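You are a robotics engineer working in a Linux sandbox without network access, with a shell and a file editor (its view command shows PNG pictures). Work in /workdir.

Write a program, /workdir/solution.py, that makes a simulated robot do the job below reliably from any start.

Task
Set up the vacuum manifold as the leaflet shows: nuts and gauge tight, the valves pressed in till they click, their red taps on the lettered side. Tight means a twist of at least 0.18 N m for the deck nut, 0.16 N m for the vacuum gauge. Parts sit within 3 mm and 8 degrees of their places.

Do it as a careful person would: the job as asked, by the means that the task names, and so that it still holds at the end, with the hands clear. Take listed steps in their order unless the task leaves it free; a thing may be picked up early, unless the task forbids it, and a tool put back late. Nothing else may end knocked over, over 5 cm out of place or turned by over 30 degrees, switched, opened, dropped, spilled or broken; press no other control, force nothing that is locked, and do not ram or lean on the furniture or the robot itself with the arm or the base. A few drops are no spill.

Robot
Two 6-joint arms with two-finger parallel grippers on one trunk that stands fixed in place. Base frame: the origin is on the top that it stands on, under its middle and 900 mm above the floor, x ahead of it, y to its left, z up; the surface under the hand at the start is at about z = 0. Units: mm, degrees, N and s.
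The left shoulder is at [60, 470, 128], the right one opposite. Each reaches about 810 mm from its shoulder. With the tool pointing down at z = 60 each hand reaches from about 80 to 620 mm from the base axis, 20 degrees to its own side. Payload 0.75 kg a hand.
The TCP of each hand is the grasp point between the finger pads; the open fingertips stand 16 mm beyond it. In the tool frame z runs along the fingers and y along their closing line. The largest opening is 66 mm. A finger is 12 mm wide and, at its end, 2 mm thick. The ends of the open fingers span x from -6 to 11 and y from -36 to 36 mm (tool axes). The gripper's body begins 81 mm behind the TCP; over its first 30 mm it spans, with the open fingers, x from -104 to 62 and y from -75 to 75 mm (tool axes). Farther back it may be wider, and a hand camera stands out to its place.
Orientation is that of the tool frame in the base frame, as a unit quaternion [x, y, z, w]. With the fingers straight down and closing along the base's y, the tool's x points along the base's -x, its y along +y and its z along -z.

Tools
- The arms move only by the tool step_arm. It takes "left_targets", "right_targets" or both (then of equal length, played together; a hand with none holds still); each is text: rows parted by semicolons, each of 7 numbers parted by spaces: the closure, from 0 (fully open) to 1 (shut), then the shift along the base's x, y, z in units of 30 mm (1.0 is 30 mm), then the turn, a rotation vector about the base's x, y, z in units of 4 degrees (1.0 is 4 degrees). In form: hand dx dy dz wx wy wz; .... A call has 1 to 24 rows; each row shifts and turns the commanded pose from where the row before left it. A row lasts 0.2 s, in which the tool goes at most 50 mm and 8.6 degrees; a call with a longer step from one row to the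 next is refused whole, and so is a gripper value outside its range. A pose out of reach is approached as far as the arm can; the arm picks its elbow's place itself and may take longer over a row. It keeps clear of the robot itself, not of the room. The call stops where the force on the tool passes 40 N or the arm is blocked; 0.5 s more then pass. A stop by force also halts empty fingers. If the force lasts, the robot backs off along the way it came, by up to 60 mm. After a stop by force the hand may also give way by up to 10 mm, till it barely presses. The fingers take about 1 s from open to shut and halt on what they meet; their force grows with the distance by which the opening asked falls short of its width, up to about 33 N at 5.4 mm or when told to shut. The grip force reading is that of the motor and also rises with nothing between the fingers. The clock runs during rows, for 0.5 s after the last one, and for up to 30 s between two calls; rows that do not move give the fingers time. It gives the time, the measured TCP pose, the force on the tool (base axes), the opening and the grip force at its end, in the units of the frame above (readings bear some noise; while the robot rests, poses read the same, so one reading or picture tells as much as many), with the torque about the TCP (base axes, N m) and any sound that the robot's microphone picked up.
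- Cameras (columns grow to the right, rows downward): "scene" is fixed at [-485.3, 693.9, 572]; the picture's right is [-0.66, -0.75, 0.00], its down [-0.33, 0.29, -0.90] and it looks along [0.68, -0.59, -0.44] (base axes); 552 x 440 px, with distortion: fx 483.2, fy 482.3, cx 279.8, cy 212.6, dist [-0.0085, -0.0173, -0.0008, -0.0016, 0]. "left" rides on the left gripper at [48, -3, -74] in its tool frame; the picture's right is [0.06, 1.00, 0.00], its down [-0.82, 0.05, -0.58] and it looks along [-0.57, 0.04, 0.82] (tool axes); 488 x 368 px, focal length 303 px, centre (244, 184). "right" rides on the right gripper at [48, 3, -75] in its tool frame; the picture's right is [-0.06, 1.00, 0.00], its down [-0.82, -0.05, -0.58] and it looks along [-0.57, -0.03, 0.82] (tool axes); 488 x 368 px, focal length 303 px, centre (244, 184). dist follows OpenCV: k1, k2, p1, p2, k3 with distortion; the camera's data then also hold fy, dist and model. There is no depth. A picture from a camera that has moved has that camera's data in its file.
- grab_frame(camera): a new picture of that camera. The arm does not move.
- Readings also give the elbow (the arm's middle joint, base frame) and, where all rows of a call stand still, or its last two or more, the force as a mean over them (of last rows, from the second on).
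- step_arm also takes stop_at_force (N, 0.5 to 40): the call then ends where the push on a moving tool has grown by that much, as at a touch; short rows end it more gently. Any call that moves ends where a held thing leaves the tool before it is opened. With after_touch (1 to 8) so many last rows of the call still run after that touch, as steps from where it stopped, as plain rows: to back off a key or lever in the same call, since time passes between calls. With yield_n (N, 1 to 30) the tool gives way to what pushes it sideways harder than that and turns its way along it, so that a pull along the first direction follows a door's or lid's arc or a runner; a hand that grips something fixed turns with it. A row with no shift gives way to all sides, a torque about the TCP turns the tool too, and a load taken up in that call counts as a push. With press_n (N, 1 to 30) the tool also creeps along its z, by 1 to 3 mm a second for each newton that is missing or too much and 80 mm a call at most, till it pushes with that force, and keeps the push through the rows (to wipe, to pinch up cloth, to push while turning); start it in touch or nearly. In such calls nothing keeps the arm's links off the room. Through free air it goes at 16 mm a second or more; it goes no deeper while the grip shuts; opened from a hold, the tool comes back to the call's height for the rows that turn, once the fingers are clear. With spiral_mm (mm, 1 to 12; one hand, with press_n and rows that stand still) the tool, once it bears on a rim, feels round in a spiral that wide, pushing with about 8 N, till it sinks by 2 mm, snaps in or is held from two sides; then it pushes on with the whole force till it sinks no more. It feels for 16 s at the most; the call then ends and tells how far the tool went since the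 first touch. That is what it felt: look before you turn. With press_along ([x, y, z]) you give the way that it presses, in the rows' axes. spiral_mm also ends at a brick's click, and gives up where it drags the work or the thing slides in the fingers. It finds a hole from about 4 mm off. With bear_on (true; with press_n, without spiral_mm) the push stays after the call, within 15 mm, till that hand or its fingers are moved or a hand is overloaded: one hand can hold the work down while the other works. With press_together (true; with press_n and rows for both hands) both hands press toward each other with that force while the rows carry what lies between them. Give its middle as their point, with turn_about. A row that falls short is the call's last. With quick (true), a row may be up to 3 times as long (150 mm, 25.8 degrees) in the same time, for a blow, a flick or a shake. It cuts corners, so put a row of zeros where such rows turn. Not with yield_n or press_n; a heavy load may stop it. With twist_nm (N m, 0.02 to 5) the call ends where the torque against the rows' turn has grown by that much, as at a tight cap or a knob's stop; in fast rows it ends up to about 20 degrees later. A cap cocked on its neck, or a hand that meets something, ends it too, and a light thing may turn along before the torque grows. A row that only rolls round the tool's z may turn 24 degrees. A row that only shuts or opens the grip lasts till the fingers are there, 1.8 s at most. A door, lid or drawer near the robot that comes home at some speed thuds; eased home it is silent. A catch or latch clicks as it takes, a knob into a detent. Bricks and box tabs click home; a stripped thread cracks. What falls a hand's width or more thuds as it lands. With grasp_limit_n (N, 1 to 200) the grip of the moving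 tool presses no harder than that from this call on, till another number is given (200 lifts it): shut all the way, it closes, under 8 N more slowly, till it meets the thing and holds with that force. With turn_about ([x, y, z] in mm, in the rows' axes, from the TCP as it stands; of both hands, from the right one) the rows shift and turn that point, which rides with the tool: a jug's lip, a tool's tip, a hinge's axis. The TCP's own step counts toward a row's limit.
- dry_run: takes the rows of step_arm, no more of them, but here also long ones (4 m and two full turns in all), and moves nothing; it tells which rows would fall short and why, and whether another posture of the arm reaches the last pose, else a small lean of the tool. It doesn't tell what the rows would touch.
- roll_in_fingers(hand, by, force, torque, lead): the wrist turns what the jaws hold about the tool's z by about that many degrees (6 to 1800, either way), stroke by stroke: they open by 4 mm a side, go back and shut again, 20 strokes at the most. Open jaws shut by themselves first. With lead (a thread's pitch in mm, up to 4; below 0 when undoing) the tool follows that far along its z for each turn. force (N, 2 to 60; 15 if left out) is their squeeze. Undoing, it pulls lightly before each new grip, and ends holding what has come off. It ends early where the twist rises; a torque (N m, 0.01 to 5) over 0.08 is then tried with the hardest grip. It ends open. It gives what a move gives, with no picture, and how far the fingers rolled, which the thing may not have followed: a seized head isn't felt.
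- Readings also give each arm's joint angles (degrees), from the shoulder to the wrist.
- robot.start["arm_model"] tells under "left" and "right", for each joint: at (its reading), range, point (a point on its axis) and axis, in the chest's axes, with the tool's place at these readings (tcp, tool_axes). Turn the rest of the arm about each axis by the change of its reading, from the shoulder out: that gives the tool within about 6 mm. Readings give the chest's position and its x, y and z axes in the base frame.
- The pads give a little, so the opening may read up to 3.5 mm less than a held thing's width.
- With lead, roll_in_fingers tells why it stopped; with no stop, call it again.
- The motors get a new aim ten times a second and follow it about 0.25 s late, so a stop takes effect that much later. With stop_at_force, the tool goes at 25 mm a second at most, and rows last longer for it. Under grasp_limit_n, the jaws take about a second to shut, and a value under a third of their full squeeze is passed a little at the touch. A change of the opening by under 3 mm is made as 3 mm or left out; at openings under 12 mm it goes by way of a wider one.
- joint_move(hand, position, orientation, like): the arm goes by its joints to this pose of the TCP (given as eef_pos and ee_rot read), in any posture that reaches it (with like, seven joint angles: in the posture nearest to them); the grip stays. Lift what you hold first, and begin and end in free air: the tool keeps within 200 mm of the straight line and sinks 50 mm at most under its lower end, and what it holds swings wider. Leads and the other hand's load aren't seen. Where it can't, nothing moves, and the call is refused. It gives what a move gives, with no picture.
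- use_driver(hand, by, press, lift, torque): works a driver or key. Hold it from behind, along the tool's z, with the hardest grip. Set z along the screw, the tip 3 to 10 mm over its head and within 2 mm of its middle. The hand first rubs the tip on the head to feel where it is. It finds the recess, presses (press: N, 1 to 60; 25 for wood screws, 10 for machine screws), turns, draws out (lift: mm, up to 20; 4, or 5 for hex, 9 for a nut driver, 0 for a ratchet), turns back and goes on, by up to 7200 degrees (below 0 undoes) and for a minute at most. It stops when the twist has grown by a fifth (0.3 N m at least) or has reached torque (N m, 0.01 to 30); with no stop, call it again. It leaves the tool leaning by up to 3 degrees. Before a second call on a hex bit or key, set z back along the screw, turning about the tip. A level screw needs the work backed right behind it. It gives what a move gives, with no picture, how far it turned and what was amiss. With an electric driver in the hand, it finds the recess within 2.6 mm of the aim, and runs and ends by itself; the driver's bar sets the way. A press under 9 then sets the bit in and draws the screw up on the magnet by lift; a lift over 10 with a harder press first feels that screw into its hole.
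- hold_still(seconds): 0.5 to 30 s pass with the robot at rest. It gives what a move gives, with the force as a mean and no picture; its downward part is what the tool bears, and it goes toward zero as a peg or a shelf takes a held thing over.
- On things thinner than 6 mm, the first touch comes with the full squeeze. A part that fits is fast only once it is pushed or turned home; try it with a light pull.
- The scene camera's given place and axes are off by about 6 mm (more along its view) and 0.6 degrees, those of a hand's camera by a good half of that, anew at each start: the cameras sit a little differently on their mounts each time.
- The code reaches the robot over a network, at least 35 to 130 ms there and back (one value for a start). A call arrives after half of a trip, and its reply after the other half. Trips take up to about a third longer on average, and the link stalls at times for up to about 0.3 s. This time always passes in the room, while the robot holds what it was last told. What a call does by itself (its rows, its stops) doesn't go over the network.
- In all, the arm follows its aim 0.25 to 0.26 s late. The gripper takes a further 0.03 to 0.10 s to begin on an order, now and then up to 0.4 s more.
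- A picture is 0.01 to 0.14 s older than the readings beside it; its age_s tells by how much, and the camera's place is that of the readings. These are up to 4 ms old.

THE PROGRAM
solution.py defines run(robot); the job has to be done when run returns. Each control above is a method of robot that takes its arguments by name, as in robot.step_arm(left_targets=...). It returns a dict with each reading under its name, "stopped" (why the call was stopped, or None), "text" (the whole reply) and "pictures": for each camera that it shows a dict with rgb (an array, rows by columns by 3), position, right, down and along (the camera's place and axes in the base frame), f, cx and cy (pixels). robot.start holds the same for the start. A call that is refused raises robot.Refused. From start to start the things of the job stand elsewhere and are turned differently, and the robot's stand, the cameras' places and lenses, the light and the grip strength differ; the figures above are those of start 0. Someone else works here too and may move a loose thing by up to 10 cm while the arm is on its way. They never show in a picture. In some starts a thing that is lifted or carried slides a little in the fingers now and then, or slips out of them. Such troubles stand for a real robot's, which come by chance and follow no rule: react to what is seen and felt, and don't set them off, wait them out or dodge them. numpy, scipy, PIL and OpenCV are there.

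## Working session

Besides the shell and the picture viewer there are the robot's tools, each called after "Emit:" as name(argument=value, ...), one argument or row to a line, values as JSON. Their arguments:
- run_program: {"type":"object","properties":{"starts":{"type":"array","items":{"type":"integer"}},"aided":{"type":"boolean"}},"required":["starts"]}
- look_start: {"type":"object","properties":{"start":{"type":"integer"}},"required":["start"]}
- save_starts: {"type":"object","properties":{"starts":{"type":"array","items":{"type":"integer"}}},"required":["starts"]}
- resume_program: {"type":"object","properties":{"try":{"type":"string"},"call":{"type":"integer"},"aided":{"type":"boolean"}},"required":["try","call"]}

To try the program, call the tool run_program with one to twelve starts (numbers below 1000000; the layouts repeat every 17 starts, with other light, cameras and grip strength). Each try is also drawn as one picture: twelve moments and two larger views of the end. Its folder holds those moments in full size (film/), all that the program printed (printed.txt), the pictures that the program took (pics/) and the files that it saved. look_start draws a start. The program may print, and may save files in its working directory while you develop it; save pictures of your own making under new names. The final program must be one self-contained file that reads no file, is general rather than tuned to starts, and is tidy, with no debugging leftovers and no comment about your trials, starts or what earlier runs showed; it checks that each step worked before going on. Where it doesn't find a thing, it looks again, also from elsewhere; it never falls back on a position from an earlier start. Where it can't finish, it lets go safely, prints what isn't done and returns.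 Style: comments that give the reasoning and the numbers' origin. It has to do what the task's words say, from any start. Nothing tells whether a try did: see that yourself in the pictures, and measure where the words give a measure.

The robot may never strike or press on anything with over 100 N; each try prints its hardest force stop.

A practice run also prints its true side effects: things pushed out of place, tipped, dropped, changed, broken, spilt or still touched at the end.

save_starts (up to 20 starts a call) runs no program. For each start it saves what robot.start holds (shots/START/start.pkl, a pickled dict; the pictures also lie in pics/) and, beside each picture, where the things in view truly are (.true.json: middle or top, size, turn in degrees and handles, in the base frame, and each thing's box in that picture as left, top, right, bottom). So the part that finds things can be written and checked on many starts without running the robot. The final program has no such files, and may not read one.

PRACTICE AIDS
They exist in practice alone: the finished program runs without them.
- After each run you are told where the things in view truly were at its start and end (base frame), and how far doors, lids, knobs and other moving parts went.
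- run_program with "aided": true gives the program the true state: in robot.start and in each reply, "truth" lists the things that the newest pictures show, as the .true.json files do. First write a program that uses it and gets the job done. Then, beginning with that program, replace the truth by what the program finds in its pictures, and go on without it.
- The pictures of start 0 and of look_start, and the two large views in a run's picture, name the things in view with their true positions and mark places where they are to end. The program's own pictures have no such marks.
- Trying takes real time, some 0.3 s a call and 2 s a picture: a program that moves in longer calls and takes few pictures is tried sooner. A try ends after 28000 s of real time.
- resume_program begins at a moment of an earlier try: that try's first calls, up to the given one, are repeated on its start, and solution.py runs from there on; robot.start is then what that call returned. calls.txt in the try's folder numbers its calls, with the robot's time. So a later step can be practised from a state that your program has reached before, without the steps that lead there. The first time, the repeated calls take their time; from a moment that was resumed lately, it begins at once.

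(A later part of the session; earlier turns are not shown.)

```bash
cd /workdir; cat src/c_vision.py src/d_world.py
```

```text
# ---------------------------------------------------------------------------- pictures

class Picture:
    """A hand camera's picture, white-balanced, with the searches for edges in it."""

    def __init__(self, data):
        rgb = data["rgb"].astype(np.float32)
        sample = rgb[::4, ::4].reshape(-1, 3)
        light = sample.mean(1)
        grey = (light >= np.median(light)) & (np.ptp(sample, axis=1) < .4 * light + 1)
        # Most of what is bright is the grey bench or white paper: scale that to a neutral 150.
        white = np.median(sample[grey] if grey.sum() > 50 else sample, 0) + 1
        self.rgb = cv2.GaussianBlur(rgb * (150 / white).astype(np.float32), (0, 0), .6)
        self.focal = data["f"]
        self.centre = np.array([data["cx"], data["cy"]]) - .5      # in pixel indices
        self.size = np.array(rgb.shape[1::-1])
        self.fingers = np.zeros(rgb.shape[:2], np.uint8)
        self.slopes = [cv2.Sobel(self.rgb, -1, *order, scale=.25) for order in ((1, 0), (0, 1))]

    def project(self, points):
        return points[..., :2] / np.maximum(points[..., 2:], 1) * self.focal + self.centre

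    def mask_fingers(self, tool_in_camera, opening):
        for side in (-1, 1):
            outline = self.project(apply(tool_in_camera, finger_outline(opening, side)))
            below = outline[1] + 3 * (outline[0] - outline[1])
            polygon = np.vstack([below, outline, (outline[-1, 0], below[1])])
            cv2.fillPoly(self.fingers, [polygon.round().astype(np.int32)], 1)
        self.fingers = cv2.dilate(self.fingers, np.ones((7, 7)))

    def shows(self, pixels):
        inside = ((pixels > 3) & (pixels < self.size - 4)).all(-1)
        u, v = np.moveaxis(np.clip(pixels.round().astype(int), 0, self.size - 1), -1, 0)
        return inside & (self.fingers[v, u] == 0)

    def normals(self, pose, points, along, outward):
        """The pixels of edge points and the edges' outward normals there."""
        pixels = self.project(apply(pose, points))
        along, outward = (self.project(apply(pose, points + .05 * v)) - pixels
                          for v in (along, outward))
        normal = along[:, ::-1] * (1, -1) / (np.linalg.norm(along, axis=1)[:, None] + 1e-9)
        return pixels, normal * np.where((normal * outward).sum(1) < 0, -1, 1)[:, None]

    def visible(self, shape, pose, screens=()):
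        """A shape's edge points that show, about 2.5 px apart: points, pixels, normals, kinds.

        The poses are in the camera's frame; screens are other shapes with theirs.
        """
        eye = inv(pose)[:3, 3]
        rows = shape.edges(eye)
        sight = eye - rows[:, :3]
        sight /= np.linalg.norm(sight, axis=1)[:, None]
        facing = np.array([(rows[:, k:k + 3] * sight).sum(1) for k in (6, 9)])
        rows[:, 15] = np.where(facing.min(0) > 0, rows[:, 16], rows[:, 15])
        seen = apply(pose, rows[:, :3])
        rows = rows[(facing.max(0) > .03) & (rows[:, 15] != NONE) & (seen[:, 2] > 20)
                    & self.shows(self.project(seen))]
        for other, other_pose in [(shape, pose), *screens]:
            if len(rows):
                back = inv(other_pose)
                rows = rows[~other.hides(apply(back @ pose, rows[:, :3]), back[:3, 3])]
        pixels, normal = self.normals(pose, rows[:, :3], rows[:, 3:6], rows[:, 12:15])
        keep = np.unique(np.c_[pixels // 2.5, rows[:, 17]], axis=0, return_index=True)[1]
        return rows[keep, :3], pixels[keep], normal[keep], rows[keep, 15].astype(int)

    def search(self, pixels, normal, kind, reach):
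        """The three strongest edges of the right kind along each normal: offsets, strengths."""
        steps = np.arange(-reach - 1, reach + 1.01, .5)
        profile = 0
        for aside in (-1, 0, 1):
            line = (pixels + aside * normal[:, ::-1] * (1, -1))[:, None]
            line = (line + steps[:, None] * normal[:, None]).astype(np.float32)
            profile += cv2.remap(self.rgb, line, None, cv2.INTER_CUBIC,
                                 borderMode=cv2.BORDER_REPLICATE) / 3
        value = np.einsum("ndc,nc->nd", profile, TINT[kind])
        slope = value[:, :-2] - value[:, 2:]
        slope = np.where(kind[:, None] == ANY, np.abs(slope), slope)
        before, here, after = slope[:, :-2], slope[:, 1:-1], slope[:, 2:]
        peak = np.where((here >= before) & (here > after) & (here > 2.5), here, 0)  # over the grain
        offset = steps[2:-2] + .25 * (before - after) / np.minimum(before - 2 * here + after, -1e-6)
        best = np.argsort(-peak, 1)[:, :3]
        strength = np.take_along_axis(peak, best, 1)
        strength[strength < .25 * strength[:, :1]] = 0
        return np.where(strength > 0, np.take_along_axis(offset, best, 1), 99), strength

    def best_shift(self, pixels, normal, kind, sigma):
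        """The shift, expected to be about sigma px, that lays the most points on edges."""
        reach = int(min(3 * sigma, 40))
        steps = np.arange(-reach, reach + 1, 1 + reach // 20)
        shifts = np.stack(np.meshgrid(steps, steps), -1).reshape(-1, 2)
        score = np.zeros(len(shifts))
        every = 1 + len(pixels) // 200
        for pixel, (nx, ny), k in zip(pixels[::every], normal[::every], kind[::every]):
            u, v = np.clip(pixel.round().astype(int) + shifts, 0, self.size - 1).T
            du, dv = (slope[v, u] @ TINT[k] for slope in self.slopes)
            score += edge_score(du * nx + dv * ny, du * ny - dv * nx, k) * (self.fingers[v, u] == 0)
        score *= np.exp(-.03 * (shifts ** 2).sum(1) / sigma ** 2)
        return shifts[score.argmax()]

    def scan(self, camera, parts, low, high, yaws, count=4):
        """The likeliest places of a thing that stands on the bench between two corners (x, y).

        Seen from above, the plane of a level edge shifts just as the thing does.  So the picture
        is redrawn on each such plane and the edges are slid over it, turn by turn.
        """
        cell, margin = 2.0, 90
        rows = np.vstack([np.c_[apply(pose, shape.rows[:, :3]), shape.rows[:, 12:15] @ pose[:3, :3].T,
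                                shape.rows[:, 15]][shape.rows[:, 8] > .9] for shape, pose in parts])
        rows = rows[rows[:, 6] != NONE]
        rows = rows[::1 + len(rows) // 200]
        xs, ys = (np.arange(a - margin * cell, b + margin * cell, cell) for a, b in zip(low, high))
        grid = np.stack(np.meshgrid(xs, ys, [0.0], indexing="ij"), -1)[:, :, 0]
        nx, ny = len(xs) - 2 * margin, len(ys) - 2 * margin
        planes, maps = {}, {}

        def response(z, kind, direction):
            if z not in planes:
                pixels = self.project(apply(inv(camera), grid + UP * z))
                flat = cv2.remap(cv2.GaussianBlur(self.rgb, (0, 0), .7), pixels.astype(np.float32),
                                 None, cv2.INTER_LINEAR)
                planes[z] = ([cv2.Sobel(flat, -1, *order, scale=.25) for order in ((0, 1), (1, 0))],
                             cv2.erode(self.shows(pixels).astype(np.uint8), np.ones((3, 3))))
            if (z, kind, direction) not in maps:
                (dx, dy), shown = planes[z]
                dx, dy = dx @ TINT[kind], dy @ TINT[kind]
                c, s = np.cos(direction * np.pi / 12), np.sin(direction * np.pi / 12)
                value = edge_score(dx * c + dy * s, dx * s - dy * c, kind).astype(np.float32)
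                # A point that shows no edge counts against the place; a hidden one is neutral.
                maps[z, kind, direction] = (cv2.dilate(value, np.ones((3, 3))) - .3) * shown
            return maps[z, kind, direction]

        best, best_yaw = np.full((nx, ny), -1e9, np.float32), np.zeros((nx, ny))
        for yaw in yaws:
            turn = at(yaw=yaw)
            cells = (apply(turn, rows[:, :3])[:, :2] / cell).round().astype(int) + margin
            out = apply(turn, rows[:, 3:6])
            directions = (np.arctan2(out[:, 1], out[:, 0]) * 12 / np.pi).round().astype(int) % 24
            score = np.zeros((nx, ny), np.float32)
            for (i, j), direction, row in zip(cells, directions, rows):
                score += response(round(row[2]), int(row[6]), direction)[i:i + nx, j:j + ny]
            score = cv2.blur(score, (3, 3))
            best_yaw[score > best] = yaw
            best = np.maximum(best, score)
        places = []
        for _ in range(count):
            i, j = np.unravel_index(best.argmax(), best.shape)
            if best[i, j] > .36 * len(rows):
                places.append((best[i, j] / len(rows), at(xs[i + margin], ys[j + margin], 0, best_yaw[i, j])))
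            best[max(i - 6, 0):i + 7, max(j - 6, 0):j + 7] = -1e9
        return places


def edge_score(across, along, kind):
    """Near 1 where the colour changes clearly, straight across the edge and in the right sense."""
    across = np.abs(across) if kind == ANY else np.maximum(-across, 0)
    return across ** 2 / (across ** 2 + 8 * along ** 2 + 25)


# ---------------------------------------------------------------------------- the estimate

class Node:
    """A frame that hangs on another, or on the bench.  Its small errors are six of the states."""

    def __init__(self, world, name="", shape=None):
        self.world, self.name, self.shape = world, name, shape
        self.parent, self.local, self.known = None, np.eye(4), False
        self.slot = world.new_states(6)
        world.nodes.append(self)

    def pose(self):
        return self.parent.pose() @ self.local if self.parent else self.local

    def jacobian(self):
        """How the states move this frame in the world."""
        matrix = self.parent.jacobian() if self.parent else np.zeros((6, len(self.world.cov)))
        matrix[:, self.slot] += adjoint(self.pose())
        return matrix

    def nudge(self, change):
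        self.local = self.local @ exp(change[self.slot])

    def root(self):
        """The lowest part of the stack that this one belongs to."""
        return self.parent.root() if self.parent and self.parent.shape else self

    def put(self, parent, local, sigma):
        """Start afresh from this pose."""
        self.parent, self.local, self.known = parent, local, True
        self.world.cov[self.slot] = self.world.cov[:, self.slot] = 0
        self.loosen(sigma)
        return self

    def loosen(self, sigma):
        self.world.cov[self.slot, self.slot] += np.diag(np.square(sigma))

    def hand_to(self, parent, sigma):
        """Hang on another frame from now on, without moving."""
        pose, motion = self.pose(), self.jacobian()
        if parent:
            motion -= parent.jacobian()
        change = np.eye(len(self.world.cov))
        change[self.slot] = adjoint(inv(pose)) @ motion
        self.world.cov = change @ self.world.cov @ change.T
        self.parent, self.local = parent, inv(parent.pose()) @ pose if parent else pose
        self.loosen(sigma)


class World:
    """The poses of all frames with their joint covariance: an iterated Kalman filter."""

    # However many points a part shows, its model is only so exact.
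    MODEL_ERROR = spread(.15, .1)

    def __init__(self):
        self.nodes, self.cov = [], np.zeros((0, 0))

    def new_states(self, count):
        self.cov = np.pad(self.cov, (0, count))
        return slice(len(self.cov) - count, len(self.cov))

    def save(self):
        return self.cov.copy(), [dict(vars(node)) for node in self.nodes]

    def restore(self, saved):
        self.cov = saved[0].copy()
        for node, values in zip(self.nodes, saved[1]):
            vars(node).update(values)

    def parts(self):
        return [node for node in self.nodes if node.shape and node.known]

    def sightings(self, picture, camera, parts):
        """For each of these parts that should show: points, pixels, normals, kinds."""
        back = inv(camera.pose())
        poses = {part: back @ part.pose() for part in self.parts()}
        found = {}
        for part in parts:
            screens = [(other.shape, pose) for other, pose in poses.items() if other is not part]
            sighting = picture.visible(part.shape, poses[part], screens)
            if len(sighting[0]) >= 6:
                found[part] = sighting
        return found

    @staticmethod
    def gradients(picture, pose, points, normal):
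        """How far the pixels go along their normals when the part moves in its own axes."""
        seen = apply(pose, points)
        slope = np.c_[normal, -(normal * seen[:, :2]).sum(1) / seen[:, 2]]
        slope = slope * picture.focal / seen[:, 2:] @ pose[:3, :3]
        return np.c_[slope, np.cross(points, slope)]

    @staticmethod
    def relative(part, camera):
        """How the states move a part against the camera, in the part's axes."""
        return adjoint(inv(part.pose())) @ (part.jacobian() - camera.jacobian())

    def fit(self, picture, camera, sight, reaches):
        """Move the states so that the edges which sight() lists lie on those of the picture."""
        size = len(self.cov)
        total, gain = np.zeros(size), self.cov
        for reach in reaches:
            matches = {}
            for part, (points, pixels, normal, kind) in sight(reach).items():
                offset, strength = picture.search(pixels, normal, kind, reach)
                matches[part] = (points, normal, offset + (pixels * normal).sum(1)[:, None],
                                 np.minimum(strength / 10, 1), self.relative(part, camera))
            # The width of the robust weights shrinks from the search's reach to an edge's noise.
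            for width in np.geomspace(reach, max(.6, reach / 6), 4):
                back = inv(camera.pose())
                information, pull = np.zeros((size, size)), np.zeros(size)
                for part, (points, normal, target, trust, motion) in matches.items():
                    pose = back @ part.pose()
                    miss = target - (picture.project(apply(pose, points)) * normal).sum(1)[:, None]
                    weight = trust / (1 + (miss / width) ** 2) ** 2
                    pick = np.arange(len(points)), weight.argmax(1)
                    rows = self.gradients(picture, pose, points, normal)
                    weighted = rows.T * weight[pick] / (1.5 * width) ** 2
                    capped = np.linalg.solve(np.eye(6) + weighted @ rows * self.MODEL_ERROR ** 2,
                                             weighted)
                    information += motion.T @ (capped @ rows) @ motion
                    pull += motion.T @ (capped @ miss[pick])
                gain = np.linalg.solve(np.eye(size) + self.cov @ information, self.cov)
                change = gain @ (pull + information @ total) - total
                total += change
                for node in self.nodes:
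                    node.nudge(change)
        self.cov = (gain + gain.T) / 2

    def doubt(self, picture, camera, sightings):
        """How uncertain it is, in px, where these edges lie."""
        variance = []
        for part, (points, _, normal, _) in sightings.items():
            pose = inv(camera.pose()) @ part.pose()
            rows = self.gradients(picture, pose, points, normal) @ self.relative(part, camera)
            variance.extend(((rows @ self.cov) * rows).sum(1))
        return np.sqrt(np.percentile(variance, 85))

    def match(self, picture, camera, stack, doubt):
        """Fit a stack of parts, after sliding it to where it matches best.

        Returns the parts' agreement; if that is poor, nothing is learnt and None is returned.
        """
        def sight(reach):
            found = self.sightings(picture, camera, stack)
            if found and reach == 5 and doubt > 1:
                edges = (np.concatenate([seen[k] for seen in found.values()]) for k in (1, 2, 3))
                shift = picture.best_shift(*edges, doubt)
                for seen in found.values():
                    seen[1][:] += shift
            return found

        saved = self.save()
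        self.fit(picture, camera, sight, (5, 4, 3, 2))
        counts = self.agreement(picture, camera, stack)
        shown, met = sum(counts.values(), np.zeros(2))
        # Stray edges meet a quarter of the points or so, the right ones well over half.
        if met > .5 * shown:
            return counts
        self.restore(saved)
        return None

    def agreement(self, picture, camera, parts):
        """For each part: how many of its points should show, and how many lie on an edge."""
        counts = {}
        for part, (_, pixels, normal, kind) in self.sightings(picture, camera, parts).items():
            offset = picture.search(pixels, normal, kind, 3)[0]
            counts[part] = np.array([len(pixels), (np.abs(offset).min(1) < .9).sum()])
        return counts

    def update(self, picture, camera):
        """Learn from a picture, stack by stack; returns the agreement of the parts that fit."""
        stacks, counts = {}, {}
        for part, seen in self.sightings(picture, camera, self.parts()).items():
            stacks.setdefault(part.root(), {})[part] = seen
        sizes = {root: sum(len(seen[0]) for seen in stack.values()) for root, stack in stacks.items()}
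        for root in sorted(stacks, key=sizes.get, reverse=True):
            doubt = self.doubt(picture, camera, stacks[root])
            seen = apply(inv(camera.pose()) @ root.pose(), root.shape.rows[:, :3])
            share = picture.shows(picture.project(seen)).mean()
            # A glimpse of a thing can fit in a wrong place, so it only counts where well foreseen.
            if sizes[root] >= 30 and doubt < (20 if share > .6 else 8):
                counts.update(self.match(picture, camera, list(stacks[root]), doubt) or {})
        return counts
```

```bash
cd /workdir; cat src/e_arm.py src/f_bench.py; cat dev/dbg.py dev/build.py dev/g.py
```

```text
# ---------------------------------------------------------------------------- the arms

JOINTS = [0, 1, 3, 4, 5, 6]                   # the third of the seven readings is a dummy
FULL_OPENING = 66.0
# Friction holds each joint back by this much (degrees) in the way that it last moved; measured
# from the readings of moves to and fro.
FRICTION_LAG = np.array([.14, .97, .52, .16, .28, .2])


class Linkage(Node):
    """An arm's joints.  Its states are each joint's offset and its give under gravity."""

    def __init__(self, world, model, chest):
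        super().__init__(world)
        self.give_slot = world.new_states(6)
        self.offset, self.give = np.zeros(6), np.zeros(6)
        self.axes = np.array(model["axis"])[JOINTS]
        self.axes /= np.linalg.norm(self.axes, axis=1)[:, None]
        self.shoulder = np.array(model["point"][1]) + UP * chest[2]
        self.points = np.array(model["point"])[JOINTS] - model["point"][1]
        self.zero = self.angles = np.array(model["at"])[JOINTS]
        self.limits = np.array(model["range"])[JOINTS]
        self.tool = frame(Rotation.from_matrix(np.array(model["tool_axes"]).T).as_matrix(),
                          np.subtract(model["tcp"], model["point"][1]))
        # The task tells of errors of 2 to 6 degrees at the hand, which change with the load.
        self.parent = Node(world).put(None, frame(None, self.shoulder), spread((7, 7, 4), .4))
        self.loosen(np.full(6, 2.0))
        world.cov[self.give_slot, self.give_slot] = np.eye(6) * .5 ** 2

    def chain(self, angles):
        """From the shoulder: the tool's pose, the joints' axes and points on them."""
        pose, axes, points = np.eye(4), [], []
        for axis, point, turn in zip(self.axes, self.points, (angles - self.zero) * DEG):
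            axes.append(pose[:3, :3] @ axis)
            points.append(apply(pose, point))
            rotation = rotation_of(axis * turn)
            pose = pose @ frame(rotation, point - rotation @ point)
        return pose @ self.tool, np.array(axes), np.array(points)

    def load(self, angles):
        """Gravity's torque on each joint in N m, from rough masses of the links and the hand."""
        tool, axes, points = self.chain(angles)
        masses = ((.8, (points[1] + points[2]) / 2, 2), (.7, (points[2] + points[4]) / 2, 3),
                  (.4, points[4], 4), (.9, apply(tool, (0, 0, -110)), 6))
        torque = np.zeros(6)
        for mass, centre, joints in masses:
            lever = centre - points[:joints]
            torque[:joints] += mass * (axes[:joints, 1] * lever[:, 0] - axes[:joints, 0] * lever[:, 1])
        return torque * 9.81e-3

    def bent(self, angles):
        return angles + self.offset + self.give * self.load(angles)

    def read_pose(self, angles):
        """The tool's pose as the robot reads it at these angles."""
        return frame(None, self.shoulder) @ self.chain(angles)[0]

    def pose(self, angles=None):
        return self.parent.pose() @ self.chain(self.bent(self.angles if angles is None else angles))[0]

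    def jacobian(self):
        _, axes, points = self.chain(self.bent(self.angles))
        turns = adjoint(self.parent.pose()) @ np.c_[np.cross(points, axes), axes].T * DEG
        matrix = self.parent.jacobian()
        matrix[:, self.slot], matrix[:, self.give_slot] = turns, turns * self.load(self.angles)
        return matrix

    def nudge(self, change):
        self.offset, self.give = self.offset + change[self.slot], self.give + change[self.give_slot]

    def rates(self, angles):
        """The tool's shift and turn for a degree of each joint."""
        tool, axes, points = self.chain(angles)
        return np.c_[np.cross(axes, tool[:3, 3] - points), axes].T * DEG

    def solve(self, target, angles, pose_at):
        """The angles near these at which pose_at gives the target; None if there are none."""
        for _ in range(40):
            miss = gap(pose_at(angles), target)
            if np.abs(miss / spread(.01, .005)).max() < 1:
                return angles
            step = np.linalg.lstsq(self.rates(angles), miss, rcond=None)[0]
            angles = angles + step / max(1, np.abs(step).max() / 20)
        return None


class Arm:
    """Moves a hand to true poses, and keeps the estimate in step with its readings."""

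    def __init__(self, robot, world, side):
        self.robot, self.world, self.side = robot, world, side
        self.links = Linkage(world, robot.start["arm_model"][side], robot.start["chest position"])
        self.tool = Node(world).put(self.links, np.eye(4), self.UNMODELLED)
        self.closure, self.held = 0.0, None
        self.note(robot.start)
        self.last_view = self.links.angles
        self.commanded = self.links.read_pose(self.links.angles)[:3, :3]
        data = robot.start["pictures"][side]
        self.mount = inv(self.links.read_pose(self.links.angles)) @ self.camera_pose(data)
        self.camera = Node(world).put(self.tool, self.mount, spread((2, 2, 4), .35))
        self.fit_fingers(Picture(data))

    # What the joints' model leaves unexplained; it changes over about 100 mm of travel.
    UNMODELLED = spread(.7, .2)

    @staticmethod
    def camera_pose(data):
        axes = np.array([data["right"], data["down"], data["along"]]).T
        return frame(Rotation.from_matrix(axes).as_matrix(), data["position"])

    def note(self, reply):
        """Take in a reply's readings; the TCP's is finer than the angles', so it refines them."""
        angles = np.array(reply[self.side + "_joint angles"])[JOINTS]
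        rates = self.links.rates(angles)[:3]
        miss = reply[self.side + "_eef_pos"] - self.links.read_pose(angles)[:3, 3]
        self.links.angles = angles + rates.T @ np.linalg.solve(rates @ rates.T + np.eye(3), miss)
        self.opening = reply[self.side + "_gripper_width"]
        self.reply = reply

    def fit_fingers(self, picture):
        """The fingers are fixed to the tool, so their outline tells where the camera sits."""
        points, along, outward = [], [], []
        for side in (-1, 1):
            outline = finger_outline(self.opening, side)
            for k, count, out in ((0, 30, -side), (1, 12, -side), (3, 30, side)):
                points.extend(np.linspace(outline[k], outline[k + 1], count + 2)[1:-1])
                along += [outline[k + 1] - outline[k]] * count
                outward += [(0, out, 0)] * count
        points, along, outward = np.array(points), np.array(along), np.array(outward)

        def sight(_):
            pixels, normal = picture.normals(inv(self.camera.local), points, along / 50, outward)
            ok = picture.shows(pixels)
            return {self.tool: (points[ok], pixels[ok], normal[ok], np.full(ok.sum(), DARK))}

        self.world.fit(picture, self.camera, sight, (30, 20, 12, 6, 3, 2))

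    def pose(self):
        return self.tool.pose()

    def photo(self):
        """A new picture.  The unmodelled error fades with the way gone since the last one."""
        data = self.robot.grab_frame(camera=self.side)["pictures"][self.side]
        way = gap(self.links.read_pose(self.last_view), self.links.read_pose(self.links.angles))
        kept = .97 * np.exp(-np.square(way / spread(100, 25)).sum())
        self.last_view = self.links.angles
        self.tool.local = exp(kept * gap(np.eye(4), self.tool.local))
        self.world.cov[self.tool.slot] *= kept
        self.world.cov[:, self.tool.slot] *= kept
        self.tool.loosen(self.UNMODELLED * np.sqrt(1 - kept ** 2))
        picture = Picture(data)
        picture.mask_fingers(inv(self.camera.local), self.opening)
        return picture

    def angles_for(self, target, near=None):
        """The readings at which the tool is truly at the target, or None out of reach."""
        links = self.links
        angles = links.solve(target @ inv(self.tool.local), links.angles if near is None else near,
                             links.pose)
        if angles is None or (angles < links.limits[:, 0] + 2).any() \
                or (angles > links.limits[:, 1] - 2).any():
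            return None
        return angles

    def send(self, steps, **options):
        """Play these shifts and turns as rows; False if a wanted stop ended them."""
        for first in range(0, len(steps), 24):
            rows = steps[first:first + 24]
            text = ";".join(" ".join(f"{v:.5f}" for v in (self.closure, *row / spread(30, 4)))
                            for row in rows)
            self.note(self.robot.step_arm(**{self.side + "_targets": text}, **options))
            if self.reply["stopped"]:
                self.commanded = self.links.read_pose(self.links.angles)[:3, :3]
                if not options:
                    raise Trouble(f"the {self.side} arm was {self.reply['stopped']}")
                return False
            for row in rows:
                self.commanded = rotation_of(row[3:]) @ self.commanded
        return True

    def play(self, commands, **options):
        """Lead the command through these joint angles."""
        steps, last = [], self.links.read_pose(self.links.angles)
        for command in commands:
            pose = self.links.read_pose(command)
            step, last = gap(last, pose), pose
            parts = int(max(np.linalg.norm(step[:3]) / 48, np.linalg.norm(step[3:]) / DEG / 8.4)) + 1
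            steps += [step / parts] * parts
        return self.send(steps, **options)

    def follow(self, path, **options):
        """Go through these joint angles, each command leading its joint by the friction's lag.

        The lead is taken back at the end, or else the joints would creep on.
        """
        angles, commands, run, lag = self.links.angles, [], np.zeros(6), np.zeros(6)
        for ahead in path:
            turn = ahead - angles
            run = np.where(run * turn >= 0, run + turn, turn)
            lag = np.where(np.abs(run) > .04, FRICTION_LAG * np.sign(run), lag)
            commands.append(ahead + lag)
            angles = ahead
        return self.play(commands + [commands[-1], angles], **options)

    def line(self, targets, step):
        """Joint angles along straight lines through true poses, at most step mm apart."""
        pose, path = self.pose(), [self.links.angles]
        for target in targets:
            way = gap(pose, target)
            rows = max(np.linalg.norm(way[:3]) / step, np.linalg.norm(way[3:]) / DEG / 7)
            for share in np.linspace(0, 1, int(rows + .99) + 1)[1:]:
                between = frame(rotation_of(way[3:] * share) @ pose[:3, :3], pose[:3, 3] + way[:3] * share)
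                path.append(self.angles_for(between, path[-1]))
                if path[-1] is None:
                    raise Trouble(f"the {self.side} arm cannot reach {between[:3, 3].round()}")
            pose = target
        return path[1:] or path

    def move(self, *targets, step=35.0, **options):
        return self.follow(self.line(targets, step), **options)

    def glide(self, target, step=2.5, **options):
        """Go on towards a pose with no lead, as the joints are sliding that way already."""
        return self.play(self.line([target], step), **options)

    def approach(self, target, point=(0, 0, 15), height=20.0):
        """Come down onto a pose with a point of the tool on its mark to about 0.7 mm.

        Small moves to and fro vanish in the friction.  So the way is a slant on which the waist
        slides too, in stages that each make up for most of the miss; the rest of it is noise.
        """
        side = np.cross(UP, target[:3, 3] - self.links.shoulder)
        slant = height * UP + 5 * side / np.linalg.norm(side)
        mark = frame(None, slant) @ target @ at(*point)
        self.move(mark @ inv(at(*point)))
        for share in (.6, .33, .13, 0):
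            pose = self.pose() @ at(*point)
            miss = gap(pose, mark) * np.repeat([.75, .5], 3)
            ahead = frame(None, share * slant) @ target @ at(*point)
            aim = frame(rotation_of(miss[3:]) @ pose[:3, :3], pose[:3, 3] + miss[:3] + gap(mark, ahead)[:3])
            self.glide(aim @ inv(at(*point)))
            mark = ahead
            self.trace(gap(self.pose() @ at(*point), mark)[:3], gap(self.pose(), target)[3:] / DEG)

    def press(self, force, rows=1, **options):
        """Push truly straight down, which in the robot's own axes is some degrees off."""
        turn = self.links.read_pose(self.links.angles)[:3, :3] @ self.pose()[:3, :3].T
        self.play([self.links.angles] * rows, press_n=force, press_along=(turn @ -UP).tolist(), **options)

    def roll(self, angle, step=23.0, **options):
        """Turn the last joint alone, clockwise from above.

        That takes the commanded axis of the tool; the measured one sags by a degree or two.
        """
        rows = int(abs(angle) / step) + 1
        return self.send([np.r_[0, 0, 0, self.commanded[:, 2] * angle * DEG / rows]] * rows, **options)

    def trace(self, *args):
        pass

    def posture_for(self, target):
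        """The readings for a pose with the elbow up and the wrist unflipped, or None."""
        x, y, _ = apply(target, (0, 0, -200)) - self.links.shoulder     # the wrist is 200 mm back
        waist = self.links.axes[0, 2] * np.arctan2(y, x) / DEG
        return self.angles_for(target, np.array([waist, 0, 70, 0, 90, 0]))

    def travel(self, target, height):
        """Rise to this height, swing over the target by the joints, and sink onto it."""
        here = self.pose()
        start, end = (at(z=max(height - pose[2, 3], 0)) @ pose for pose in (here, target))
        first, last = self.angles_for(start), self.posture_for(end)
        if first is None or last is None:
            raise Trouble(f"the {self.side} arm cannot reach {target[:3, 3].round()}")
        way = [start]
        for share in np.linspace(0, 1, 2 + int(np.abs(last - first).max() / 20))[1:-1]:
            way.append(self.links.pose(first + share * (last - first)) @ self.tool.local)
            way[-1][2, 3] = max(way[-1][2, 3], min(start[2, 3], end[2, 3]))
        self.move(*way, end, target)

    def set_opening(self, opening, **options):
        self.closure = float(np.clip(1 - opening / FULL_OPENING, 0, 1))
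        self.play([self.links.angles], **options)


# ---------------------------------------------------------------------------- finding things

BENCH_LOW, BENCH_HIGH = np.array([10, -440]), np.array([540, 610])     # where the hands can work
ON_BENCH = spread((25, 25, .2), (.1, .1, 8))       # just found: only the bench's plane is certain
IN_RACK = spread(.4, (1.5, 1.5, 3))


class Bench:
    """The things of the job, and the ways to find them."""

    def __init__(self, robot):
        self.robot, self.world = robot, World()
        world = self.world
        self.base = Node(world, "manifold base", base_shape())
        self.deck = Node(world, "deck", deck_shape())
        self.trough = Node(world, "waste trough", trough_shape())
        self.gauge = Node(world, "gauge", gauge_shape())
        self.rack = Node(world, "valve rack", rack_shape(45))
        self.funnel_rack = Node(world, "funnel rack", rack_shape(22.3))
        self.nuts = [Node(world, f"nut {k + 1}", nut_shape()) for k in range(2)]
        self.valves, self.columns, self.funnels = (
            [Node(world, f"{name} {k + 1}", shape) for k in range(4)] for name, shape in
            (("valve", valve_shape()), ("column", column_shape()), ("funnel", funnel_shape())))
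        self.racked = {self.rack: {}, self.funnel_rack: {}}
        for k, x in enumerate(RACK_HOLES):
            self.racked[self.rack][self.valves[k]] = at(x, -22.5, 8.2, -90)
            self.racked[self.rack][self.columns[k]] = at(x, 22.5, 8.2)
            self.racked[self.funnel_rack][self.funnels[k]] = at(x, 0, 5)
        self.left, self.right = Arm(robot, world, "left"), Arm(robot, world, "right")

    def look(self, arm):
        """Take a picture and learn from it; returns it with the agreement of the parts seen."""
        picture = arm.photo()
        return picture, self.world.update(picture, arm.camera)

    def turns_of(self, thing):
        """The turns that a search has to try, given the thing's symmetry."""
        if thing in (self.base, self.rack):
            return np.arange(-180, 180, 2.5)
        return [0] if thing is self.gauge or thing in self.nuts else np.arange(-90, 90, 2.5)

    def find(self, thing, arm, picture):
        """Search a picture for a thing on the bench, and keep the place that fits best."""
        world, camera = self.world, arm.camera.pose()
        contents = self.racked.get(thing, {})
        stack = [thing, *contents]
        middle = camera[:2, 3] + 200 * camera[:2, 2]
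        places = picture.scan(camera, [(thing.shape, np.eye(4))] + [(p.shape, T) for p, T in contents.items()],
                              np.maximum(middle - 280, BENCH_LOW), np.minimum(middle + 280, BENCH_HIGH),
                              self.turns_of(thing))
        before, best, best_score = world.save(), None, 0
        for likeness, place in places:
            if any(other.parent is None and other is not thing
                   and np.hypot(*gap(other.pose(), place)[:2]) < 25 for other in world.parts()):
                continue
            thing.put(None, place, ON_BENCH)
            for part, local in contents.items():
                part.put(thing, local, IN_RACK)
            counts = world.match(picture, arm.camera, stack, 2) or {}
            shown, met = sum(counts.values(), np.zeros(2))
            self.log(thing, likeness, place, shown, met)
            if met > max(.6 * shown, 35) and met - .5 * shown > best_score:
                best, best_score = world.save(), met - .5 * shown
            world.restore(before)
        if best:
            world.restore(best)
        return best is not None

    def log(self, *args):
        pass


import core
from core import *
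np.set_printoptions(precision=2,suppress=True,linewidth=200)
def overlay(world,pic,cam,sc=2,parts=None):
    im=cv2.resize(np.clip(pic.rgb*1.2,0,255).astype(np.uint8)[:,:,::-1],None,fx=sc,fy=sc,interpolation=cv2.INTER_CUBIC)
    for part,(P,uv,n,k) in world.sightings(pic,cam,parts or world.parts()).items():
        off=pic.search(uv,n,k,3)[0]
        for p,o in zip(uv,np.abs(off).min(1)): cv2.circle(im,tuple(((p+.5)*sc*16-8).astype(int).tolist()),6*sc,(0,255,0) if o<.9 else (0,255,255) if o<2 else (0,0,255),-1,cv2.LINE_AA,4)
    return im[::-1,::-1].copy()
def ps(T): return '(%.1f %.1f %.1f yaw %.1f tilt %.1f)'%(*T[:3,3],yaw_of(T),tilt_of(T))
def cs(c): return ' '.join('%s:%d/%d'%(p.name,v[1],v[0]) for p,v in c.items())
def grid(ims,cols):
    ims=list(ims)
    while len(ims)%cols: ims.append(np.zeros_like(ims[0]))
    return np.vstack([np.hstack(ims[i:i+cols]) for i in range(0,len(ims),cols)])
import pickle,time,os
class Tap:
    """robot wrapper: counts and logs calls"""
    def __init__(s,robot,n=0): s.r=robot;s.start=robot.start;s.Refused=robot.Refused;s.n=n;s.log=[('start',{},robot.start)];s.verbose=False
    def __getattr__(s,name):
        def call(**kw):
            r=getattr(s.r,name)(**kw);s.n+=1;s.log.append((name,kw,r));return r
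        return call
    def dump(s): pickle.dump(s.log,open('log.pkl','wb'))
class Replay:
    Refused=RuntimeError
    def __init__(s,f): s.log=pickle.load(open(f,'rb'));s.start=s.log[0][2];s.n=0
    def __getattr__(s,name):
        def call(**kw):
            s.n+=1;assert s.log[s.n][0]==name,(s.n,name,s.log[s.n][0]);return s.log[s.n][2]
        return call
def walk(b,rp):
    """yield (arm,picture) for each logged hand picture"""
    while rp.n+1<len(rp.log):
        name,kw,r=rp.log[rp.n+1]
        if name=='grab_frame' and kw['camera']!='scene':
            arm=getattr(b,kw['camera']);yield arm,arm.photo()
        else:
            rp.n+=1
            if 'left_eef_pos' in r: b.left.note(r);b.right.note(r)
def survey(b):
    for arm,views,want in((b.right,((250,-160,260,90),(250,-260,260,90),(250,-350,260,90)),[b.trough,b.funnel_rack,b.gauge,*b.nuts]),(b.left,((190,130,260,0),(250,330,230,-90),(260,380,220,0),(320,440,220,90)),[b.base,b.deck,b.rack])):
        for v in views:
            arm.travel(pointing(*v),220);pic,c=b.look(arm)
            for th in want:
                if not th.known: b.find(th,arm,pic)
def freeze(b,name):
    t=b.robot;b.robot=b.left.robot=b.right.robot=None
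    pickle.dump((t.n,b),open(name+'.pkl','wb'));print('== state',name,'call',t.n)
    b.robot=b.left.robot=b.right.robot=t
def thaw(robot,path):
    n,b=pickle.load(open('/workdir/runs/'+path+'.pkl','rb'));t=Tap(robot,n);b.robot=b.left.robot=b.right.robot=t
    for p in b.world.nodes:
        f=getattr(core,p.name.replace('manifold ','').replace('waste ','').split(' ')[0]+'_shape',None)
        if f and 'rack' not in p.name: p.shape=f()
    for a in (b.left,b.right):
        if not hasattr(a,'commanded'): a.commanded=a.links.read_pose(a.links.angles)[:3,:3]
    return t,b
def see(b,arm,tag=''):
    pic,c=b.look(arm);cv2.imwrite(f'o{b.robot.n:03d}{tag}.png',overlay(b.world,pic,arm.camera));print(b.robot.n,tag,cs(c));return pic,c
def st(arm,T=None,tag=''):
    r=arm.reply;h=arm.side
    print(arm.robot.n,tag,'t%.0f'%r['time'],'err' if T is not None else 'at',gap(T,arm.pose())/spread(1,1) if T is not None else ps(arm.pose()),'F',np.array(r[h+'_wrist_force']),'w',r[h+'_gripper_width'],r[h+'_gripper_force'],r['stopped'] or '',r.get('sound') or '')
def extra(r): print('   >',' | '.join(l for l in r['text'].split('\n') if not l.startswith(('left_','right_','time','chest','truth'))))
def _trace(s,miss,turn): print('      settle',miss,turn)
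import glob,sys
src=''.join(open(f).read() for f in sorted(glob.glob('/workdir/src/*.py')))
open('/workdir/dev/core.py','w').write(src.rstrip()+'\n')
if len(sys.argv)>1: open('/workdir/solution.py','w').write(src.rstrip()+'\n')
import sys,cv2,numpy as np
# g.py cols scale files... (no flipping) -> dev/m.png
cols,sc=int(sys.argv[1]),float(sys.argv[2]);ims=[]
for f in sys.argv[3:]:
    im=cv2.imread(f)
    if '/pics/' in f and 'scene' not in f: im=np.clip(im[::-1,::-1]*max(1,min(2.5,130/im.mean())),0,255).astype(np.uint8)
    im=cv2.resize(im,(int(488*sc),int(368*sc)),interpolation=cv2.INTER_AREA if im.shape[1]>488*sc else cv2.INTER_CUBIC);cv2.putText(im,f.split('/')[-1],(4,14),0,.5,(0,255,255),1);ims.append(im)
while len(ims)%cols: ims.append(np.zeros_like(ims[0]))
cv2.imwrite('/workdir/dev/m.png',np.vstack([np.hstack(ims[i:i+cols]) for i in range(0,len(ims),cols)]))
```

```bash
cd /workdir; cat solution.py; cat dev/t_find.py; ls shots shots/* | head -50; ls pics start0/pics; cat shots/0/pics/*scene*.true.json | head -80
```

```text
import sys; sys.path.insert(0,'/workdir/dev')
from dbg import *
import dbg
def run(robot):
    t,b=thaw(robot,'022_start0/s8');t.n=197;L=b.left;R=b.right;n=b.nuts[0];L.note(robot.start)
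    def s(tag):
        r=L.reply;p=inv(b.base.pose())@L.pose()@at(0,0,17)
        print(t.n,tag,'t%.0f'%r['time'],'j6 %.1f'%L.links.angles[5],p[:3,3],'tilt %.1f'%tilt_of(p),np.array(r['left_wrist_force']),r['left_wrist_torque'][2],r['left_gripper_width'],r['left_gripper_force'],(r['stopped'] or '')[:50],r.get('sound') or '')
    def regrip(j6):
        L.set_opening(38);L.roll(L.links.angles[5]-j6,twist_nm=3)
        for k in range(3):
            b.base.loosen(spread((1,1,.1),(.05,.05,.5)));n.loosen(spread((.1,.1,.5),.01));see(b,L);print('   nut',n.local[:3,3])
            T=pointing(*apply(b.base.pose(),(75,0,75.5)),yaw_of(L.pose())+180)@at(-2.4,0,-17)
            if np.abs(gap(L.pose(),T)/spread((1,1,1.5),1.2)).max()<1: break
            L.move(T);s('fix')
        L.set_opening(0,grasp_limit_n=200);s('shut');print('   in tool',(inv(L.pose())@n.pose())[:3,3])
    try:
        L.set_opening(38);L.move(at(z=3)@L.pose());L.glide(at(z=-30)@L.pose(),stop_at_force=1.0);s('rebase')
        regrip(160)
        L.roll(190,twist_nm=.12);s('turn');regrip(100)
        for k in range(40):
            L.roll(4,2.1);s('slow')
            if abs(L.reply['left_wrist_torque'][2])>.5: break
        L.note(t.hold_still(seconds=1));s('hold')
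        regrip(100);L.roll(40,2.5,twist_nm=.25);s('again');L.note(t.hold_still(seconds=1));s('hold');L.set_opening(38);see(b,L)
    finally: t.dump()
import sys,json,glob; sys.path.insert(0,'/workdir/dev')
from dbg import *
V='-v' in sys.argv
for s in [int(a) for a in sys.argv[1:] if a!='-v']:
    rp=Replay(f'runs/008_start{s}/log.pkl');b=Bench(rp);t0=time.time();ims=[]
    if V: b.log=lambda th,l,p,sh,m: print('      ',th.name,round(float(l),2),ps(p),int(m),int(sh))
    line=[]
    for k,(arm,pic) in enumerate(walk(b,rp)):
        c=b.world.update(pic,arm.camera)
        if V: print(k,arm.side,cs(c))
        want=[b.trough,b.funnel_rack,b.gauge,*b.nuts] if arm is b.right else [b.base,b.deck,b.rack]
        for th in want:
            if not th.known and b.find(th,arm,pic): line.append(f'{th.name}@{k}')
        ims.append(overlay(b.world,pic,arm.camera,1))
    tr=json.load(open(glob.glob(f'shots/{s}/pics/*scene*.true.json')[0]))['things']
    err=[]
    for th,nm in((b.base,'manifold base'),(b.deck,'manifold deck'),(b.trough,'waste trough'),(b.gauge,'vacuum gauge'),(b.nuts[0],'deck nut'),(b.nuts[1],'deck nut'),(b.funnels[0],'column funnel'),(b.columns[0],'spin column')):
        if not th.known: err.append(th.name+':-');continue
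        d=min((np.array(x['centre'][:2])-th.pose()[:2,3] for x in tr if x['name']==nm),key=np.linalg.norm);err.append('%.0f,%.0f'%tuple(d))
    print(s,' '.join(line),'|',' '.join(err),'%.0fs'%(time.time()-t0))
    cv2.imwrite(f'dev/m{s%3}.png',grid(ims,4))
shots:
0
1
10
11
12
13
14
15
16
2
3
4
5
6
7
8
9

shots/0:
pics
start.pkl

shots/1:
pics
start.pkl

shots/10:
pics
start.pkl

shots/11:
pics
start.pkl

shots/12:
pics
start.pkl

shots/13:
pics
start.pkl

shots/14:
pics
start.pkl

shots/15:
pics
start.pkl
pics:

start0/pics:
000_left.json
000_left.png
000_right.json
000_right.png
000_scene.json
000_scene.png
{"time_s": 0.0, "things": [{"name": "manifold base", "centre": [272.0, 159.0, 42.0], "size": [330.0, 100.0, 84.0], "yaw": -104.0, "tilt": 0, "foot_top_z": [0.0, 84.0], "box": [161, 222, 312, 290]}, {"name": "waste trough", "centre": [259.0, -90.0, 22.0], "size": [177.0, 45.0, 43.0], "yaw": 28.0, "tilt": 0, "foot_top_z": [0.0, 43.0], "box": [285, 208, 357, 241]}, {"name": "manifold deck", "centre": [290.0, 379.0, 6.0], "size": [240.0, 58.0, 12.0], "yaw": -1.0, "tilt": 0, "foot_top_z": [0.0, 12.0], "box": [104, 262, 184, 321]}, {"name": "spin column", "centre": [211.0, 528.0, 26.0], "size": [15.0, 15.0, 36.0], "yaw": -97.0, "tilt": 0, "foot_top_z": [8.0, 44.0], "box": [73, 326, 85, 344]}, {"name": "column funnel", "centre": [152.0, -205.0, 34.0], "size": [23.0, 23.0, 58.0], "yaw": -92.0, "tilt": 0, "foot_top_z": [5.0, 63.0], "box": [379, 208, 390, 228]}, {"name": "spin column", "centre": [255.0, 522.0, 26.0], "size": [15.0, 15.0, 36.0], "yaw": -97.0, "tilt": 0, "foot_top_z": [8.0, 44.0], "box": [67, 313, 78, 329]}, {"name": "column funnel", "centre": [197.0, -206.0, 34.0], "size": [23.0, 23.0, 58.0], "yaw": -92.0, "tilt": 0, "foot_top_z": [5.0, 63.0], "box": [366, 202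, 376, 222]}, {"name": "spin column", "centre": [300.0, 517.0, 26.0], "size": [15.0, 15.0, 36.0], "yaw": -97.0, "tilt": 0, "foot_top_z": [8.0, 44.0], "box": [61, 299, 72, 316]}, {"name": "column funnel", "centre": [242.0, -207.0, 34.0], "size": [23.0, 23.0, 58.0], "yaw": -92.0, "tilt": 0, "foot_top_z": [5.0, 63.0], "box": [352, 197, 362, 215]}, {"name": "spin column", "centre": [345.0, 512.0, 26.0], "size": [15.0, 15.0, 36.0], "yaw": -97.0, "tilt": 0, "foot_top_z": [8.0, 44.0], "box": [56, 287, 66, 303]}, {"name": "column funnel", "centre": [287.0, -209.0, 34.0], "size": [23.0, 23.0, 58.0], "yaw": -92.0, "tilt": 0, "foot_top_z": [5.0, 63.0], "box": [341, 192, 350, 209]}, {"name": "deck nut", "centre": [96.0, -242.0, 8.0], "size": [26.0, 26.0, 15.0], "yaw": -82.0, "tilt": 0, "foot_top_z": [0.0, 15.0], "box": [405, 229, 416, 239]}, {"name": "deck nut", "centre": [226.0, -322.0, 8.0], "size": [26.0, 26.0, 15.0], "yaw": -101.0, "tilt": 0, "foot_top_z": [0.0, 15.0], "box": [384, 203, 394, 212]}, {"name": "vacuum gauge", "centre": [342.0, -308.0, 18.0], "size": [44.0, 44.0, 35.0], "yaw": -58.0, "tilt": 0, "foot_top_z": [0.0, 35.0], "box": [346, 185, 362, 200]}, {"name": "luer valve", "centre": [202.0, 483.0, 29.0], "size": [18.0, 20.0, 41.0], "yaw": -97.0, "tilt": 0, "foot_top_z": [8.0, 49.0], "box": [101, 315, 114, 335]}, {"name": "luer valve", "centre": [247.0, 478.0, 29.0], "size": [18.0, 20.0, 41.0], "yaw": -97.0, "tilt": 0, "foot_top_z": [8.0, 49.0], "box": [93, 302, 104, 320]}]}
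```

View /workdir/start0/pics/000_scene.png

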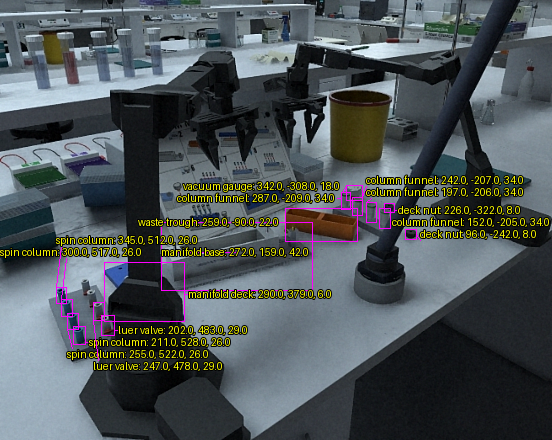

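```bash
cd /workdir; ls runs/023_start0 runs/023_start0/film | head -60; cat runs/023_start0/printed.txt | tail -40; cat runs/015_start0/solution.py 2>/dev/null | head -80
```

```text
runs/023_start0:
calls.txt
film
film.png
log.pkl
o203.png
o205.png
o207.png
o212.png
o214.png
o216.png
o258.png
o260.png
o262.png
o268.png
pics
printed.txt
solution.py

runs/023_start0/film:
00_232s.png
01_247s.png
02_261s.png
03_275s.png
04_290s.png
05_307s.png
06_307s.png
07_323s.png
08_341s.png
09_359s.png
10_380s.png
11_386s.png
230 slow t347 j6 52.7 [76.04  0.65 77.13] tilt 0.4 [-4.1  5.2 -3.8] 0.05 24.2 32.5  
231 slow t348 j6 48.7 [76.35  0.69 77.14] tilt 0.4 [-0.9  0.7 -0.8] 0.02 24.2 33.0  
232 slow t349 j6 44.6 [76.5   0.23 77.15] tilt 0.5 [-3.6  1.6 -4.9] 0.08 24.2 32.7  
233 slow t350 j6 40.4 [76.74  0.13 77.15] tilt 0.5 [-4.8  2.5 -3.4] 0.04 24.2 33.2  
234 slow t351 j6 36.5 [76.88  0.02 77.14] tilt 0.5 [-4.   3.7 -3.7] 0.01 24.2 32.3  
235 slow t352 j6 32.4 [77.09 -0.11 77.12] tilt 0.6 [-6.2  5.2 -3.6] -0.03 24.2 32.5  
236 slow t353 j6 29.0 [77.22 -0.22 77.12] tilt 0.6 [-3.3  1.7 -1.8] 0.08 24.2 33.1  
237 slow t354 j6 24.7 [77.44 -0.32 77.12] tilt 0.6 [-4.1  1.5 -1.5] 0.03 24.2 32.5  
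238 slow t355 j6 20.6 [78.01 -0.61 77.21] tilt 0.6 [-4.6  3.9 -5.5] 0.0 24.2 33.2  
239 slow t356 j6 17.0 [78.08 -0.98 77.1 ] tilt 0.6 [-3.6  3.  -2.6] 0.09 24.2 32.7  
240 slow t357 j6 12.9 [78.22 -1.2  77.18] tilt 0.6 [-5.1  2.  -2.6] 0.12 24.2 33.5  
241 slow t358 j6 8.9 [78.15 -1.5  77.07] tilt 0.7 [-5.5  5.7 -4.1] 0.06 24.2 33.1  
242 slow t359 j6 4.9 [78.24 -1.62 77.04] tilt 0.6 [-4.5  1.3 -0.9] 0.03 24.2 33.6  
243 slow t360 j6 0.9 [78.46 -1.82 77.05] tilt 0.7 [-6.3  4.4 -3.3] 0.06 24.2 33.1  
244 slow t362 j6 -2.9 [78.48 -2.06 77.03] tilt 0.7 [-6.   4.1 -3.8] 0.09 24.2 33.1  
245 slow t362 j6 -6.8 [78.51 -2.09 77.02] tilt 0.7 [-4.6  2.4 -1.2] 0.14 24.2 33.9  
246 slow t364 j6 -10.6 [78.65 -2.3  77.  ] tilt 0.8 [-6.4  4.4 -3.4] 0.16 24.2 32.8  
247 slow t364 j6 -14.3 [78.74 -2.52 76.98] tilt 0.8 [-5.   4.9 -1.5] 0.22 24.2 32.7  
248 slow t366 j6 -18.0 [78.77 -2.75 77.18] tilt 0.8 [-6.7  4.5 -6.6] 0.25 24.2 33.2  
249 slow t367 j6 -21.7 [78.76 -2.9  77.18] tilt 0.9 [-4.3  0.7 -0.9] 0.3 24.2 33.3  
250 slow t368 j6 -25.5 [78.77 -3.15 77.28] tilt 0.9 [-5.5  5.  -2.5] 0.35 24.4 33.3  
251 slow t369 j6 -29.5 [78.68 -3.43 77.26] tilt 1.0 [-5.1  3.8 -1.7] 0.45 24.4 33.1  
252 slow t370 j6 -32.8 [78.72 -3.76 77.35] tilt 1.1 [-5.3  4.1 -1. ] 0.48 24.4 33.1  
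253 slow t371 j6 -37.1 [78.62 -4.01 77.33] tilt 1.2 [-6.4  2.1 -0.5] 0.48 24.4 33.2  
254 slow t372 j6 -40.7 [78.73 -4.2  77.34] tilt 1.2 [-4.  -2.8 -0.5] 0.52 24.4 32.7  
255 hold t373 j6 -41.5 [78.75 -4.3  77.34] tilt 1.2 [-2.7 -2.6  0. ] 0.45 24.4 33.4  
258  manifold base:115/190 deck:118/144 nut 1:35/121
   nut [75.33  0.03 72.59]
259 fix t378 j6 99.1 [72.05  1.09 79.74] tilt 0.3 [ 0.3 -1.4 -1.1] -0.05 37.6 0.0  
260  manifold base:125/187 deck:113/177 nut 1:54/137
   nut [75.35 -0.12 72.58]
261 fix t380 j6 99.1 [73.11  2.82 78.48] tilt 0.3 [-0.9  1.9 -1.4] -0.05 37.6 0.2  
262  manifold base:128/190 deck:100/167 nut 1:60/139
   nut [75.38 -0.26 72.8 ]
263 fix t381 j6 99.0 [73.7  -0.18 74.21] tilt 0.4 [ 1.2 -2.3  0.9] 0.02 37.6 0.1  
264 shut t382 j6 99.0 [74.07  0.19 74.24] tilt 0.4 [ 0.8 -2.  -0.7] -0.01 24.8 33.2  
   in tool [ 1.32 -0.41 18.45]
265 again t384 j6 96.8 [73.41  0.61 74.52] tilt 0.3 [ 1.3 -1.4 -0.1] -0.32 24.8 33.0 stopped in row 3 (left hand): the torque grew by t 
266 hold t385 j6 97.2 [73.31  0.57 74.51] tilt 0.3 [0.4 0.6 0.5] -0.21 24.8 33.6  
268  manifold base:117/184 deck:126/158 nut 1:48/140
import sys; sys.path.insert(0,'/workdir/dev')
from dbg import *
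import dbg
Arm.trace=dbg._trace
def run(robot):
    t,b=thaw(robot,'014_start0/s4');L=b.left;R=b.right;d=b.deck
    try:
        P=lambda z,y=0,x=0:b.base.pose()@at(BODY_X+x,y,z,0)@inv(d.local)
        L.settle(P(87),.5)
        L.glide(P(50),step=4,stop_at_force=10);st(L,P(60))
        L.set_opening(66);d.hand_to(b.base,spread(1,1));L.move(at(z=50)@L.pose(),step=15);see(b,L);print(ps(d.local))
        L.travel(pointing(300,380,220,0),200)
        n=b.nuts[0]
        G=lambda dz,yaw=60:pointing(*n.pose()[:2,3],3+dz,yaw)@at(-2.4,0,-17)
        R.set_opening(44);R.travel(G(70),200);see(b,R);R.settle(G(20),.6);see(b,R)
        R.glide(G(0),step=6);st(R,G(0));R.set_opening(0);st(R,G(0));n.hand_to(R.tool,spread(1,1));see(b,R)
        R.move(at(z=40)@R.pose(),step=15);n.loosen(spread(1,3));see(b,R);print(ps(n.local))
        S=lambda dz:pointing(140,-60,3+dz,30)@at(-2.4,0,-17)
        R.travel(S(15),120);see(b,R);R.move(S(-6),step=4,stop_at_force=6);st(R,S(0));R.set_opening(40);n.hand_to(None,spread(1,1));R.move(at(z=50)@R.pose(),step=15);see(b,R);print(ps(n.pose()))
        R.travel(pointing(300,-380,220,30),200)
        n.put(None,at(*n.pose()[:2,3]),spread((8,8,.2),.1))
        L.set_opening(44);L.travel(G(70,-60),180);see(b,L);L.settle(G(20,-60),.6);see(b,L);freeze(b,'s5')
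        L.glide(G(0,-60),step=6);st(L,G(0,-60));L.set_opening(0);st(L,G(0,-60));n.hand_to(L.tool,spread(1,1));see(b,L)
        L.move(at(z=40)@L.pose(),step=15);n.loosen(spread(1,3));see(b,L);print(ps(n.local))
        def P(z):
            T=b.base.pose()@at(BODY_X+105,0,z)@inv(n.local);p=apply(b.base.pose(),(BODY_X+105,0,0))
            return at(*p)@at(yaw=wrap(-14-yaw_of(T)+180))@at(*-p)@T
        L.travel(P(105),150);see(b,L);L.settle(P(88));see(b,L);print(ps(n.local));freeze(b,'s6')
    finally: t.dump()
```

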